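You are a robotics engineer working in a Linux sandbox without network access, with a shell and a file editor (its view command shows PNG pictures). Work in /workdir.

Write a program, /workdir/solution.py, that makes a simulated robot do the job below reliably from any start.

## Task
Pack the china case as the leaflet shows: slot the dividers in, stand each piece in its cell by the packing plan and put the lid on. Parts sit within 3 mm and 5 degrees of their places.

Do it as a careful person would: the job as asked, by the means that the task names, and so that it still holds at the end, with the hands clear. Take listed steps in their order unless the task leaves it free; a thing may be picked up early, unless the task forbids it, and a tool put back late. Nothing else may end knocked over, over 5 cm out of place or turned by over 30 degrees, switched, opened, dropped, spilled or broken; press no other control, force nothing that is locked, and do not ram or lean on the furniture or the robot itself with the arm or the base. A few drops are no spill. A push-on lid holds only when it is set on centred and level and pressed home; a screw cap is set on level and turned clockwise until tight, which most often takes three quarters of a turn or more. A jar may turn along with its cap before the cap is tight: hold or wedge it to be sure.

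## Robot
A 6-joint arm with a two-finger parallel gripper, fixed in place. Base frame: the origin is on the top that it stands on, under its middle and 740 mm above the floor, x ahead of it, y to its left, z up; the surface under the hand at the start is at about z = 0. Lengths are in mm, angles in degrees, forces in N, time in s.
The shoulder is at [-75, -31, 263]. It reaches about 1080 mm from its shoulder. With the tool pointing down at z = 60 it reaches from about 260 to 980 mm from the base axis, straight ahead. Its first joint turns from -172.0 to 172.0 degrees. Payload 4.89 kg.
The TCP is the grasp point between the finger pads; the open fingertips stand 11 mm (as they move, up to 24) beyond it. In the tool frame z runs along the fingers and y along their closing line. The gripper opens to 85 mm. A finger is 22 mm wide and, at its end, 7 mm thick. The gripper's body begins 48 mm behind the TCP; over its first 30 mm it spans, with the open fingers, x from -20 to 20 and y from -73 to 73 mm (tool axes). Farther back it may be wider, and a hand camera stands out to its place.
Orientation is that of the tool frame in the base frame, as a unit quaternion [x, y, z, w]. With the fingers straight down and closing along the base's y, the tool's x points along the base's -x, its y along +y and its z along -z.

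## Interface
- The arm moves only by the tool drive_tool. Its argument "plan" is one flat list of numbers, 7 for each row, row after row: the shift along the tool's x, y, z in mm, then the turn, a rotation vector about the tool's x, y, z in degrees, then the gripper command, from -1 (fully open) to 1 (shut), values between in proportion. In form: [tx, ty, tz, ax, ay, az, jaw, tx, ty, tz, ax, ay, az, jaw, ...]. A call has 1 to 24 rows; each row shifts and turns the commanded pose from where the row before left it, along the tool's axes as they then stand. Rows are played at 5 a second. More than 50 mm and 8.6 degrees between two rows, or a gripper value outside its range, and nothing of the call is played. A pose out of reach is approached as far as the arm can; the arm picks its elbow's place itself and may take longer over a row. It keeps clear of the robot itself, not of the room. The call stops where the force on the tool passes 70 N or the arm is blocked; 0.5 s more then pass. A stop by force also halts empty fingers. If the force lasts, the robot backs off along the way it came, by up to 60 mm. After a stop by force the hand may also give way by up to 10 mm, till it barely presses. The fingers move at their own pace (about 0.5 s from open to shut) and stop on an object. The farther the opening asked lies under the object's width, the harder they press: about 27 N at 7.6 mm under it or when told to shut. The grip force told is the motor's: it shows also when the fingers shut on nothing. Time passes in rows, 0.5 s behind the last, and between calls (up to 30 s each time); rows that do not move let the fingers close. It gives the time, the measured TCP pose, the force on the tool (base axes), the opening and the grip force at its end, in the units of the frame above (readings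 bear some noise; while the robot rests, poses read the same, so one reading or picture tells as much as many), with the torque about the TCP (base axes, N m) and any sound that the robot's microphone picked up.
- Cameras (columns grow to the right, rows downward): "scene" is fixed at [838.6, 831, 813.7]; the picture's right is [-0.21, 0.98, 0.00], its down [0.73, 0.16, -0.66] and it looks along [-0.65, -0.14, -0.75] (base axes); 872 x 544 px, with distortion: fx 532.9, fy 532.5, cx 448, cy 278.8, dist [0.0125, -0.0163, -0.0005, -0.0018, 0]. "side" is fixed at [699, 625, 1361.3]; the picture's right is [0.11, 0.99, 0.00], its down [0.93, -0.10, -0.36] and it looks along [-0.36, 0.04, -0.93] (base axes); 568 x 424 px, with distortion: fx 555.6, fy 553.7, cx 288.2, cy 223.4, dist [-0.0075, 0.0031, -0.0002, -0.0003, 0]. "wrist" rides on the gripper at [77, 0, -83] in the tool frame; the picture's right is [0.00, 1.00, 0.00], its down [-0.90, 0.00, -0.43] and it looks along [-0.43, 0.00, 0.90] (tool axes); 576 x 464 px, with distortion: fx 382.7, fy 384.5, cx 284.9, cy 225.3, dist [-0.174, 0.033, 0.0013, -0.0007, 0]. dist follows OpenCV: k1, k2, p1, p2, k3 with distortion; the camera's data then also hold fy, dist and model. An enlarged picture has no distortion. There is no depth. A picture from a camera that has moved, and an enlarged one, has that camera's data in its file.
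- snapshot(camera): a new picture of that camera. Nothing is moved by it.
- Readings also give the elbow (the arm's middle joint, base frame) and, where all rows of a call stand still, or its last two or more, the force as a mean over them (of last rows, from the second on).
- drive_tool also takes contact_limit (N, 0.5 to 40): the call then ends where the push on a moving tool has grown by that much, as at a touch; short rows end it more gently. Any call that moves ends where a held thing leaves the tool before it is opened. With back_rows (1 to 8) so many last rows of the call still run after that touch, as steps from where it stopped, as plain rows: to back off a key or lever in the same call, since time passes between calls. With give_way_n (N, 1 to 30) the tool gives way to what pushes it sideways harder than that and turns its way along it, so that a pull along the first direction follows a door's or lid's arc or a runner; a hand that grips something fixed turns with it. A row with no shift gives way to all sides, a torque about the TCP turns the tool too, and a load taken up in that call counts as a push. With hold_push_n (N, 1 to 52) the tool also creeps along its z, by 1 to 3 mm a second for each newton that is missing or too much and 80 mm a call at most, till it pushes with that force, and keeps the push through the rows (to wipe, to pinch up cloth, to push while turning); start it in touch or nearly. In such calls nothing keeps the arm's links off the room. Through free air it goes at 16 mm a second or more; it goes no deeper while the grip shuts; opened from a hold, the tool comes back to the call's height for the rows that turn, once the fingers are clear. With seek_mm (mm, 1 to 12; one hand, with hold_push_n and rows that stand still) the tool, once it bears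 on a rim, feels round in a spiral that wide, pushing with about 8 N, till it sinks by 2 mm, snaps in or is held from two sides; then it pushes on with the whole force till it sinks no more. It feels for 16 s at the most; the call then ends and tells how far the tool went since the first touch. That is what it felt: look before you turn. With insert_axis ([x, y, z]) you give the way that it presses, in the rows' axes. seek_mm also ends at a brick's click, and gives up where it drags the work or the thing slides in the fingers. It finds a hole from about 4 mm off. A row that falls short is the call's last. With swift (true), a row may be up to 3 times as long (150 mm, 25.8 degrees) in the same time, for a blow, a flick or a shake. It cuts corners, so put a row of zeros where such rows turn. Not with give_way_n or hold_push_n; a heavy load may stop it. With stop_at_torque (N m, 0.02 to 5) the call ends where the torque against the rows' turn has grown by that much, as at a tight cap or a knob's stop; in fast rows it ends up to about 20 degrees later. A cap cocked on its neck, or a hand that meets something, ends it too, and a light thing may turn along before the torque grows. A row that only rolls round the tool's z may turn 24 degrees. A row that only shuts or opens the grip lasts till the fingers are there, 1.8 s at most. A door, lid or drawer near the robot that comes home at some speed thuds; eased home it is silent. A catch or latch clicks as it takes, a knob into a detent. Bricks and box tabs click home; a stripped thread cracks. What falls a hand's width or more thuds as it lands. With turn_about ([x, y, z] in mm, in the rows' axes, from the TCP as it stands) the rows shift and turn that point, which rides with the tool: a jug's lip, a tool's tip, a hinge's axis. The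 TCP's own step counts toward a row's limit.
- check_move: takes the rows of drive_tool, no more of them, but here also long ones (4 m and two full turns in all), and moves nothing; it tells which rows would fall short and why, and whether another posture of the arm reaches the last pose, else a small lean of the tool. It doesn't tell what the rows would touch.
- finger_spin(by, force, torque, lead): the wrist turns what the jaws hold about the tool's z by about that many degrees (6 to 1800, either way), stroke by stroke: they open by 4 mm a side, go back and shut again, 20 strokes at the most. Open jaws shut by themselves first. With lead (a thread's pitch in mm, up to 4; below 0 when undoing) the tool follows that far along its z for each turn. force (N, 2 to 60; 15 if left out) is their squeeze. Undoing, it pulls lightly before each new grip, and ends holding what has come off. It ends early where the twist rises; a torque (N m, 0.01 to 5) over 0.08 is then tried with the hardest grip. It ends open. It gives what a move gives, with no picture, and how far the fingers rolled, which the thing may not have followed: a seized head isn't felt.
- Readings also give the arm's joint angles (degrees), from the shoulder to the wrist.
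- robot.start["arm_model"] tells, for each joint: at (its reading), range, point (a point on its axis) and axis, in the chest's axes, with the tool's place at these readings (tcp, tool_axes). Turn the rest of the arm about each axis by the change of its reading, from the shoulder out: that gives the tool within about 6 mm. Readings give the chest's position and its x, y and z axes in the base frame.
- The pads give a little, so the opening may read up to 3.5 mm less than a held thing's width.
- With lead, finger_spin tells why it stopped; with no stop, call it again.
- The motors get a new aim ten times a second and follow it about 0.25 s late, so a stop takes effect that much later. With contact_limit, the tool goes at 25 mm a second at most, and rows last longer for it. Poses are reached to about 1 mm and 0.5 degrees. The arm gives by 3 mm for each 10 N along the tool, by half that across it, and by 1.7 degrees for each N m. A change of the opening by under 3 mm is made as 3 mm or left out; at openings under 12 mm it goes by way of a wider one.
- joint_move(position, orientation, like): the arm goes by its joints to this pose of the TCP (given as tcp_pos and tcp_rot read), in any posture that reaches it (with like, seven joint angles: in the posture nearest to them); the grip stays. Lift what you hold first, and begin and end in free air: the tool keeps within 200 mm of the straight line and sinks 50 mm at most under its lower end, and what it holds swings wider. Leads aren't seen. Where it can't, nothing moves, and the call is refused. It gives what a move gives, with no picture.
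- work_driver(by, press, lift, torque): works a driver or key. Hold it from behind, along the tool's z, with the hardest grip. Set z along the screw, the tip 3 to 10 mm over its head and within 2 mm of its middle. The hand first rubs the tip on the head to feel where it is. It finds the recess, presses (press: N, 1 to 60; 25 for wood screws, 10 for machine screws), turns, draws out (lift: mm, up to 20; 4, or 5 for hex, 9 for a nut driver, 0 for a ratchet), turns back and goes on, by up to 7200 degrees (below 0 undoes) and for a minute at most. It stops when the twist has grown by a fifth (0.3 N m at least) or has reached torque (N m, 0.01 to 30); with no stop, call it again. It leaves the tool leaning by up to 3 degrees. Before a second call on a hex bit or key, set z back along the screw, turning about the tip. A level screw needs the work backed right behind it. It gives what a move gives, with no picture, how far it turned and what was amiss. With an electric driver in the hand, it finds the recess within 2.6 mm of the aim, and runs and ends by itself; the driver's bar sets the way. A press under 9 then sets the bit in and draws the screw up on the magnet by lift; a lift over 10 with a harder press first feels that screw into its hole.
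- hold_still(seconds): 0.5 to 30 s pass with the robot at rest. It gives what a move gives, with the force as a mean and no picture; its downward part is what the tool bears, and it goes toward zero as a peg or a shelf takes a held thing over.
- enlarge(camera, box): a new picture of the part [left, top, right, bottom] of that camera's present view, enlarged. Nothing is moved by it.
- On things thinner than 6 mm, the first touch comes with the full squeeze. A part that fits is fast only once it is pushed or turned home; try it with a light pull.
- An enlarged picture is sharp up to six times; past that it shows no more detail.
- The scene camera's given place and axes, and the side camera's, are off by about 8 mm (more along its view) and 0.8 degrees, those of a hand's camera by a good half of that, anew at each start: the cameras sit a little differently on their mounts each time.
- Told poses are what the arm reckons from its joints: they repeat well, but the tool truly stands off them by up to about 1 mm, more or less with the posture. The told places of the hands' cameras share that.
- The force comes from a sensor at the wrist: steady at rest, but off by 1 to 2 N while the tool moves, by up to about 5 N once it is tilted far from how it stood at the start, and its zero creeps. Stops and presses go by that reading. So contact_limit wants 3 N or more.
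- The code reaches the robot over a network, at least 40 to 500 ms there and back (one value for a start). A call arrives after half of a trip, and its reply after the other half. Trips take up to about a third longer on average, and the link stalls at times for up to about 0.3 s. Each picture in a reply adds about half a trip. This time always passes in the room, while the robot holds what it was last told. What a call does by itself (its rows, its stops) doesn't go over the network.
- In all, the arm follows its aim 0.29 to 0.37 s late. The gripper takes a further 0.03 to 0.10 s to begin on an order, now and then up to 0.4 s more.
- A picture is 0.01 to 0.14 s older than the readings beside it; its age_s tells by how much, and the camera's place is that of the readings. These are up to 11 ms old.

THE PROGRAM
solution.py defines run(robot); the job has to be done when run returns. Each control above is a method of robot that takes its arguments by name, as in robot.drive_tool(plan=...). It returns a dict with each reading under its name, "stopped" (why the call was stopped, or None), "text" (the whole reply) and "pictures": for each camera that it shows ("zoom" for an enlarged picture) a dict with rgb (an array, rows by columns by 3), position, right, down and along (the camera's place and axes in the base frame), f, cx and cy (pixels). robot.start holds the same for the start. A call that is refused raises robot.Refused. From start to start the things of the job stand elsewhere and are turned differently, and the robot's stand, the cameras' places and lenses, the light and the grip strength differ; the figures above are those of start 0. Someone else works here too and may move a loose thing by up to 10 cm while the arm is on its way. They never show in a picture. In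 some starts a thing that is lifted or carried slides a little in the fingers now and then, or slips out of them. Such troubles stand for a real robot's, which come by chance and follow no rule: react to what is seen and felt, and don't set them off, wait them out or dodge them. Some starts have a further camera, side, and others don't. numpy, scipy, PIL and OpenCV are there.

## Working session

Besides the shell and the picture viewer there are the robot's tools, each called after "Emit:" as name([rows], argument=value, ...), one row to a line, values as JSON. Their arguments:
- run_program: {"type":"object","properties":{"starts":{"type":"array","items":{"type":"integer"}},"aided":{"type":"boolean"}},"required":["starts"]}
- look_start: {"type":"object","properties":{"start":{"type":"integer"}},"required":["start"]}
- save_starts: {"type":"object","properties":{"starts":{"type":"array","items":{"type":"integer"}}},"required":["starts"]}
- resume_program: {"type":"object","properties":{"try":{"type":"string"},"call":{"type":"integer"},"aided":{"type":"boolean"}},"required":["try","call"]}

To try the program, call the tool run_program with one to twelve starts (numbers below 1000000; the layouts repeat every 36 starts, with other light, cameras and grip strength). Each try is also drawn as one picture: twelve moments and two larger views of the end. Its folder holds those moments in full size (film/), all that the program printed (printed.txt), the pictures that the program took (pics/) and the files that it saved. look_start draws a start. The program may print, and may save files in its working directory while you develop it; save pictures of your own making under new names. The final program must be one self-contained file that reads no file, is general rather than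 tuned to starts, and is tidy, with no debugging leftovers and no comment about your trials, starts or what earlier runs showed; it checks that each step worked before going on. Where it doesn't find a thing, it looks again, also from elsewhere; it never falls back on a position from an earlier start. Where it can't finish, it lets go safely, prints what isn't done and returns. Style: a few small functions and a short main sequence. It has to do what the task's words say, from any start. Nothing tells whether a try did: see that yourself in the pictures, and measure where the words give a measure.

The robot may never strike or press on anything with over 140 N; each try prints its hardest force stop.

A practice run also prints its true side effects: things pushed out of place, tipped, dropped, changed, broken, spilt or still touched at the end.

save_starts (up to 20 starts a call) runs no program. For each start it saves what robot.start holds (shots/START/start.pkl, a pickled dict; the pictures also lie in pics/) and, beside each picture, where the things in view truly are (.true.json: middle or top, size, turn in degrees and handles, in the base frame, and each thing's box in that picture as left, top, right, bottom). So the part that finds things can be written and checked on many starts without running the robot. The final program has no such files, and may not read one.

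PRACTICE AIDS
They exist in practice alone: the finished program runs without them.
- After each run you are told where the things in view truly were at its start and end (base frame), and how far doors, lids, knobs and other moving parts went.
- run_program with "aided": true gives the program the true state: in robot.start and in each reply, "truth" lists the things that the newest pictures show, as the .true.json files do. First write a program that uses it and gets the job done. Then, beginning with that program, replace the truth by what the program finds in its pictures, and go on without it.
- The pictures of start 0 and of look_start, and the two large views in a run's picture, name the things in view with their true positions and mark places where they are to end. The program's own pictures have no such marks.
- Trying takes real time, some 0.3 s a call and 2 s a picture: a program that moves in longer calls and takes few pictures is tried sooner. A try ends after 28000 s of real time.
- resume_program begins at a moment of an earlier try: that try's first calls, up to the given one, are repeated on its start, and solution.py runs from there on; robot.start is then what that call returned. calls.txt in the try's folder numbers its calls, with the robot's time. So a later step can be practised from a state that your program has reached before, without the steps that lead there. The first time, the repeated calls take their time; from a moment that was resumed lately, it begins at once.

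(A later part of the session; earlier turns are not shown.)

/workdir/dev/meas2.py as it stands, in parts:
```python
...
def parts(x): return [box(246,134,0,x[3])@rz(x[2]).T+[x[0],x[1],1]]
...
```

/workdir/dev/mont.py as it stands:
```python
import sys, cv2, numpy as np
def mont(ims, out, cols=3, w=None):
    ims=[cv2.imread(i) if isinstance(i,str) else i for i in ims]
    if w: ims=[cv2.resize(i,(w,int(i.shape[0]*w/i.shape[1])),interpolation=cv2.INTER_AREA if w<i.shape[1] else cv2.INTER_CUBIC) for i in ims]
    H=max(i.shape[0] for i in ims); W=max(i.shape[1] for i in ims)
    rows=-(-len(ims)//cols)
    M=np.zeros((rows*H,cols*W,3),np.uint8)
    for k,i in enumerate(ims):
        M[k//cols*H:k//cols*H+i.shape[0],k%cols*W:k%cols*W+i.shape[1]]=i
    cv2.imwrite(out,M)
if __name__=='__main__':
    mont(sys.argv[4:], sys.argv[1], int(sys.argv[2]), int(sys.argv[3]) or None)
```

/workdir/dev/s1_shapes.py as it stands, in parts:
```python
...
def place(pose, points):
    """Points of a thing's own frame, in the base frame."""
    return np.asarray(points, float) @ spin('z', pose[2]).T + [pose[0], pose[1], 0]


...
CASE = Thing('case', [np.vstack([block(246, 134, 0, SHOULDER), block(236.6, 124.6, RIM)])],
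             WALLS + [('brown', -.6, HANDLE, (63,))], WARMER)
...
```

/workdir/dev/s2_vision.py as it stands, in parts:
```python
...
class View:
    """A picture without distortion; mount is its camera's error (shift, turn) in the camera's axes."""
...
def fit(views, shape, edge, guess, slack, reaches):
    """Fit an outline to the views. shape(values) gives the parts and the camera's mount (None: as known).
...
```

Emit:
run_program(starts=[1,12,22,25], aided=true)

```text
start 1: the program ran to its end; ended at 53 s after 34 calls; force stops 0; side effects: none; picture: runs/008_start1/film.png
truly, at the start (base frame, mm): china case middle [542.0, -221.0, 25.0], turned -48.0 degrees; long divider middle [542.0, 48.0, 26.0], turned -50.0 degrees; short divider middle [441.0, 60.0, 26.0], turned -50.0 degrees; short divider middle [535.0, -52.0, 26.0], turned -50.0 degrees; short divider middle [515.0, 26.0, 26.0], turned -50.0 degrees; egg cup middle [663.0, -111.0, 31.0], turned -85.0 degrees; egg cup middle [642.0, -519.0, 31.0], turned -30.0 degrees; egg cup middle [766.0, -291.0, 31.0], turned 85.0 degrees; egg cup middle [752.0, -150.0, 31.0], turned -65.0 degrees; cordial cup middle [479.0, -379.0, 32.0], turned -37.0 degrees; cordial cup middle [913.0, -406.0, 32.0], turned -143.0 degrees; salt shaker middle [750.0, -460.0, 33.0], turned 139.0 degrees; pepper shaker middle [445.0, -469.0, 33.0], turned -177.0 degrees; china case lid middle [284.0, -14.0, 33.0], turned -41.0 degrees
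truly, at the end (base frame, mm): china case middle [542.0, -221.0, 25.0], turned -48.0 degrees; long divider middle [542.0, 48.0, 26.0], turned -50.0 degrees; short divider middle [441.0, 60.0, 26.0], turned -50.0 degrees; short divider middle [535.0, -52.0, 26.0], turned -50.0 degrees; short divider middle [515.0, 26.0, 26.0], turned -50.0 degrees; egg cup middle [663.0, -111.0, 31.0], turned -85.0 degrees; egg cup middle [642.0, -519.0, 31.0], turned -30.0 degrees; egg cup middle [766.0, -291.0, 31.0], turned 85.0 degrees; egg cup middle [752.0, -150.0, 31.0], turned -65.0 degrees; cordial cup middle [479.0, -379.0, 32.0], turned -37.0 degrees; cordial cup middle [913.0, -406.0, 32.0], turned -143.0 degrees; salt shaker middle [750.0, -460.0, 33.0], turned 139.0 degrees; pepper shaker middle [445.0, -469.0, 33.0], turned -177.0 degrees; china case lid middle [284.0, -14.0, 33.0], turned -41.0 degrees
[ 541.08 -220.79  -48.13] [ 3.64 -3.31  7.61 -0.12  0.22 -0.14] [1.   0.98 1.   1.   1.   1.   0.92 0.92]
egg cup [-23.  90. 524.] [-23.0, 25.1, 0.0, 100.3, 125.2, 90.0, 90.3]
egg cup [-52.  90. 686.] [-51.7, 45.4, 0.0, 65.9, 111.3, 89.9, 90.0]
egg cup [-32.  90. 671.] [-32.5, 43.2, 0.0, 69.6, 112.7, 90.1, 90.2]
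egg cup [-23.  90. 613.] [-23.2, 35.9, 0.0, 82.8, 119.0, 89.9, 89.6]
cordial cup [-56.  90. 477.] [-56.0, 19.6, 0.0, 108.8, 128.0, 89.8, 89.6]
cordial cup [-41. 153. 648.] [-40.6, 49.0, 0.0, 75.0, 154.5, 72.4, 152.9]
salt shaker [-43.  90. 735.] [-43.0, 52.9, 0.0, 51.9, 104.9, 89.8, 90.1]
pepper shaker [-63.  90. 515.] [-63.4, 24.1, 0.0, 102.0, 126.4, 90.2, 90.1]

start 12: the program ran to its end; ended at 52 s after 33 calls; force stops 0; side effects: none; picture: runs/008_start12/film.png
truly, at the start (base frame, mm): china case middle [700.0, -192.0, 25.0], turned -117.0 degrees; long divider middle [493.0, 76.0, 26.0], turned -43.0 degrees; short divider middle [392.0, 74.0, 26.0], turned -43.0 degrees; short divider middle [499.0, -25.0, 26.0], turned -43.0 degrees; short divider middle [469.0, 50.0, 26.0], turned -43.0 degrees; egg cup middle [842.0, -265.0, 31.0], turned -60.0 degrees; egg cup middle [963.0, -517.0, 31.0], turned -38.0 degrees; egg cup middle [940.0, -213.0, 31.0], turned -43.0 degrees; egg cup middle [720.0, -549.0, 31.0], turned -87.0 degrees; cordial cup middle [746.0, -388.0, 32.0], turned -109.0 degrees; cordial cup middle [909.0, -357.0, 32.0], turned 61.0 degrees; salt shaker middle [1029.0, -316.0, 33.0], turned -129.0 degrees; pepper shaker middle [683.0, -456.0, 33.0], turned 84.0 degrees; china case lid middle [347.0, -79.0, 33.0], turned 150.0 degrees; divider rack middle [469.0, 50.0, 9.0], turned -43.0 degrees; leaflet middle [774.0, 143.0, 133.0], turned -44.0 degrees
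truly, at the end (base frame, mm): china case middle [700.0, -192.0, 25.0], turned -117.0 degrees; long divider middle [493.0, 76.0, 26.0], turned -43.0 degrees; short divider middle [392.0, 74.0, 26.0], turned -43.0 degrees; short divider middle [499.0, -25.0, 26.0], turned -43.0 degrees; short divider middle [469.0, 50.0, 26.0], turned -43.0 degrees; egg cup middle [842.0, -265.0, 31.0], turned -60.0 degrees; egg cup middle [963.0, -517.0, 31.0], turned -38.0 degrees; egg cup middle [940.0, -213.0, 31.0], turned -43.0 degrees; egg cup middle [720.0, -549.0, 31.0], turned -87.0 degrees; cordial cup middle [746.0, -388.0, 32.0], turned -109.0 degrees; cordial cup middle [909.0, -357.0, 32.0], turned 61.0 degrees; salt shaker middle [1029.0, -316.0, 33.0], turned -129.0 degrees; pepper shaker middle [683.0, -456.0, 33.0], turned 84.0 degrees; china case lid middle [347.0, -79.0, 33.0], turned 150.0 degrees
[ 698.89 -192.27 -116.96] [-4.41 -0.64  0.28 -0.25 -0.02 -0.64] [1.   1.   1.   1.   1.   1.   0.88 0.93]
egg cup [-28.  90. 732.] [-28.1, 52.3, 0.0, 52.9, 105.4, 89.9, 89.6]
egg cup [-44. 154. 744.] [-43.5, 62.1, 0.0, 48.8, 141.9, 72.5, 153.7]
egg cup [-29. 153. 607.] [-29.4, 44.6, 0.0, 84.0, 159.4, 72.4, 152.9]
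egg cup [-49.  90. 765.] [-48.7, 58.5, 0.0, 41.1, 99.6, 90.0, 89.8]
cordial cup [-39.  90. 695.] [-39.2, 46.7, 0.0, 63.5, 110.3, 90.2, 90.4]
cordial cup [-39. 153. 623.] [-38.5, 46.1, 0.0, 80.6, 157.0, 71.8, 152.6]
salt shaker [-32. 154. 722.] [-31.9, 58.9, 0.0, 55.7, 145.7, 72.9, 153.6]
pepper shaker [-46.  90. 681.] [-46.3, 44.6, 0.0, 67.1, 111.4, 89.8, 89.8]

start 22: the program ran to its end; ended at 47 s after 33 calls; force stops 0; side effects: none; picture: runs/008_start22/film.png
truly, at the start (base frame, mm): china case middle [691.0, 165.0, 25.0], turned -46.0 degrees; long divider middle [929.0, 245.0, 26.0], turned -148.0 degrees; short divider middle [955.0, 343.0, 26.0], turned -148.0 degrees; short divider middle [830.0, 267.0, 26.0], turned -148.0 degrees; short divider middle [911.0, 275.0, 26.0], turned -148.0 degrees; egg cup middle [420.0, 38.0, 31.0], turned -50.0 degrees; egg cup middle [423.0, -299.0, 31.0], turned -105.0 degrees; egg cup middle [229.0, -64.0, 31.0], turned -80.0 degrees; egg cup middle [330.0, 68.0, 31.0], turned 75.0 degrees; cordial cup middle [499.0, -59.0, 32.0], turned -91.0 degrees; cordial cup middle [552.0, 112.0, 32.0], turned 47.0 degrees; salt shaker middle [272.0, -158.0, 33.0], turned -37.0 degrees; pepper shaker middle [589.0, 24.0, 33.0], turned -45.0 degrees; china case lid middle [768.0, 462.0, 33.0], turned -161.0 degrees
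truly, at the end (base frame, mm): china case middle [691.0, 165.0, 25.0], turned -46.0 degrees; long divider middle [929.0, 245.0, 26.0], turned -148.0 degrees; short divider middle [955.0, 343.0, 26.0], turned -148.0 degrees; short divider middle [830.0, 267.0, 26.0], turned -148.0 degrees; short divider middle [911.0, 275.0, 26.0], turned -148.0 degrees; egg cup middle [420.0, 38.0, 31.0], turned -50.0 degrees; egg cup middle [423.0, -299.0, 31.0], turned -105.0 degrees; egg cup middle [229.0, -64.0, 31.0], turned -80.0 degrees; egg cup middle [330.0, 68.0, 31.0], turned 75.0 degrees; cordial cup middle [499.0, -59.0, 32.0], turned -91.0 degrees; cordial cup middle [552.0, 112.0, 32.0], turned 47.0 degrees; salt shaker middle [272.0, -158.0, 33.0], turned -37.0 degrees; pepper shaker middle [589.0, 24.0, 33.0], turned -45.0 degrees; china case lid middle [768.0, 462.0, 33.0], turned -161.0 degrees; packing plan middle [647.0, -137.0, 113.0], turned -141.0 degrees; leaflet middle [987.0, 62.0, 133.0], turned -135.0 degrees
[691.11 164.42 -45.85] [ 4.04 -3.39  1.32 -0.18  0.01 -0.31] [1.   1.   1.   1.   1.   1.   0.41 0.87]
egg cup [-16.  90. 284.] [-15.6, -7.2, 0.0, 139.5, 132.3, 90.1, 90.2]
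egg cup [-56.  90. 387.] [-56.0, 8.4, 0.0, 123.6, 131.7, 89.9, 89.6]
egg cup [-64.  93. 165.] [-64.5, -46.9, 0.0, 157.2, 110.9, 90.0, 92.9]
egg cup [-15.  90. 215.] [-14.6, -23.7, 0.0, 149.9, 125.9, 89.8, 90.0]
cordial cup [-25.  90. 359.] [-25.3, 4.7, 0.0, 128.1, 132.8, 90.2, 90.1]
cordial cup [ -3.  90. 417.] [-2.5, 12.3, 0.0, 118.7, 130.9, 89.8, 90.0]
salt shaker [-67.  90. 201.] [-67.5, -27.8, 0.0, 151.9, 124.4, 89.7, 89.7]
pepper shaker [-12.  90. 442.] [-11.9, 15.6, 0.0, 114.6, 129.9, 90.2, 90.3]

start 25: the program ran to its end; ended at 46 s after 33 calls; force stops 0; side effects: none; picture: runs/008_start25/film.png
truly, at the start (base frame, mm): china case middle [617.0, -220.0, 25.0], turned -45.0 degrees; long divider middle [484.0, 96.0, 26.0], turned -44.0 degrees; short divider middle [383.0, 95.0, 26.0], turned -44.0 degrees; short divider middle [489.0, -5.0, 26.0], turned -44.0 degrees; short divider middle [460.0, 70.0, 26.0], turned -44.0 degrees; egg cup middle [867.0, -324.0, 31.0], turned 91.0 degrees; egg cup middle [565.0, -547.0, 31.0], turned -166.0 degrees; egg cup middle [695.0, -597.0, 31.0], turned -112.0 degrees; egg cup middle [534.0, -472.0, 31.0], turned 14.0 degrees; cordial cup middle [741.0, -453.0, 32.0], turned -88.0 degrees; cordial cup middle [540.0, -354.0, 32.0], turned 1.0 degrees; salt shaker middle [930.0, -573.0, 33.0], turned -45.0 degrees; pepper shaker middle [1010.0, -379.0, 33.0], turned -92.0 degrees; china case lid middle [347.0, -84.0, 33.0], turned -51.0 degrees; leaflet middle [698.0, 100.0, 133.0], turned -50.0 degrees; divider rack middle [460.0, 70.0, 9.0], turned -44.0 degrees
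truly, at the end (base frame, mm): china case middle [617.0, -220.0, 25.0], turned -45.0 degrees; long divider middle [484.0, 96.0, 26.0], turned -44.0 degrees; short divider middle [383.0, 95.0, 26.0], turned -44.0 degrees; short divider middle [489.0, -5.0, 26.0], turned -44.0 degrees; short divider middle [460.0, 70.0, 26.0], turned -44.0 degrees; egg cup middle [867.0, -324.0, 31.0], turned 91.0 degrees; egg cup middle [565.0, -547.0, 31.0], turned -166.0 degrees; egg cup middle [695.0, -597.0, 31.0], turned -112.0 degrees; egg cup middle [534.0, -472.0, 31.0], turned 14.0 degrees; cordial cup middle [741.0, -453.0, 32.0], turned -88.0 degrees; cordial cup middle [540.0, -354.0, 32.0], turned 1.0 degrees; salt shaker middle [930.0, -573.0, 33.0], turned -45.0 degrees; pepper shaker middle [1010.0, -379.0, 33.0], turned -92.0 degrees; china case lid middle [347.0, -84.0, 33.0], turned -51.0 degrees; packing plan middle [1017.0, -184.0, 113.0], turned -45.0 degrees
[ 617.78 -220.94  -45.28] [ 6.69 -3.76  5.06 -0.44 -0.27 -0.51] [1.   1.   1.   1.   1.   1.   0.93 0.88]
egg cup [-31.  90. 776.] [-30.7, 60.9, 0.0, 36.4, 97.1, 90.2, 90.0]
egg cup [-58.  90. 650.] [-57.7, 40.6, 0.0, 74.7, 115.4, 89.7, 90.0]
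egg cup [-52.  90. 778.] [-52.1, 61.3, 0.0, 35.6, 96.6, 89.8, 90.0]
egg cup [-56.  90. 578.] [-56.4, 31.5, 0.0, 90.1, 121.8, 90.3, 89.8]
cordial cup [-43.  90. 725.] [-42.9, 51.3, 0.0, 54.9, 105.9, 90.3, 90.2]
cordial cup [-50.  90. 503.] [-49.6, 22.9, 0.0, 104.1, 127.4, 89.5, 89.9]
salt shaker [-47. 154. 749.] [-46.8, 62.9, 0.0, 47.3, 140.6, 72.8, 153.7]
pepper shaker [-36. 153. 726.] [-35.6, 59.4, 0.0, 54.6, 145.0, 72.6, 153.4]
```

```bash
cd /workdir
cat > dev/t_cal.py <<'EOF'
import sys,time,pickle; sys.path.insert(0,'dev')
exec(open('dev/s1_shapes.py').read()+open('dev/s2_vision.py').read())
from mont import mont
np.set_printoptions(precision=2,suppress=True,linewidth=150)
L=pickle.load(open('runs/008_start1/log.pkl','rb')); L4=pickle.load(open('runs/004_start1/log.pkl','rb'))
A=[View(p['pic'],np.zeros(6)) for p in L['pics'][:8]]; B=[View(p['pic'],np.zeros(6)) for p in L4 if p['tag']=='case'][::2]
def cal(V,case=(541,-221,-48),grow=False):
    def shape(v):
        P=CASE.parts[0].copy(); P[:,:2]+=np.sign(P[:,:2])*v[9]*grow
        return [place(v,P)],v[3:9]
    v,d,met=fit(V,shape,CASE.edge,[*case,0,0,0,0,0,0,0],(20,20,10,8,8,8,1,1,1,1),(16,12,8,4,2,1,1)); print(v,d[3:9],met.min())
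for g in (0,1):
    for V in (A,B,B[1:5],A+B): cal(V,grow=g)
L=pickle.load(open('runs/008_start22/log.pkl','rb'));L2=pickle.load(open('runs/008_start25/log.pkl','rb'))
mont([p['pic']['rgb'][...,::-1] for p in L['pics'][:8]+L2['pics'][:8]],'v/a.jpg',4,440)
EOF
python3 dev/t_cal.py
```

```text
[ 541.08 -220.79  -48.13    3.68   -3.33    7.61   -0.12    0.22   -0.14    0.  ] [0.85 0.37 0.13 0.06 0.14 0.09] 0.9170731707317074
[ 541.1  -220.92  -48.32    3.35   -0.85    7.86    0.26    0.22    0.06    0.  ] [0.43 0.31 0.09 0.06 0.08 0.12] 0.9
[ 541.32 -221.    -48.32    3.53   -1.54    7.7     0.17    0.17    0.05    0.  ] [0.57 0.47 0.14 0.09 0.11 0.17] 0.9650655021834061
[ 541.07 -220.83  -48.17    3.19   -1.31    7.88    0.18    0.27   -0.08    0.  ] [0.22 0.25 0.09 0.04 0.04 0.05] 0.8780487804878049
[ 541.1  -220.79  -48.14    3.78   -2.57    8.34    0.      0.2    -0.13   -0.25] [0.83 0.42 0.27 0.07 0.14 0.08] 0.9170731707317074
[ 541.1  -220.93  -48.32    3.35   -0.87    7.93    0.25    0.22    0.07   -0.02] [0.43 0.33 0.3  0.06 0.08 0.12] 0.9
[ 541.32 -221.    -48.32    3.53   -1.58    7.84    0.17    0.16    0.05   -0.04] [0.57 0.49 0.44 0.09 0.11 0.17] 0.9650655021834061
[ 541.09 -220.86  -48.18    3.26   -1.36    8.49    0.18    0.25   -0.07   -0.23] [0.22 0.26 0.2  0.04 0.04 0.05] 0.9
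```

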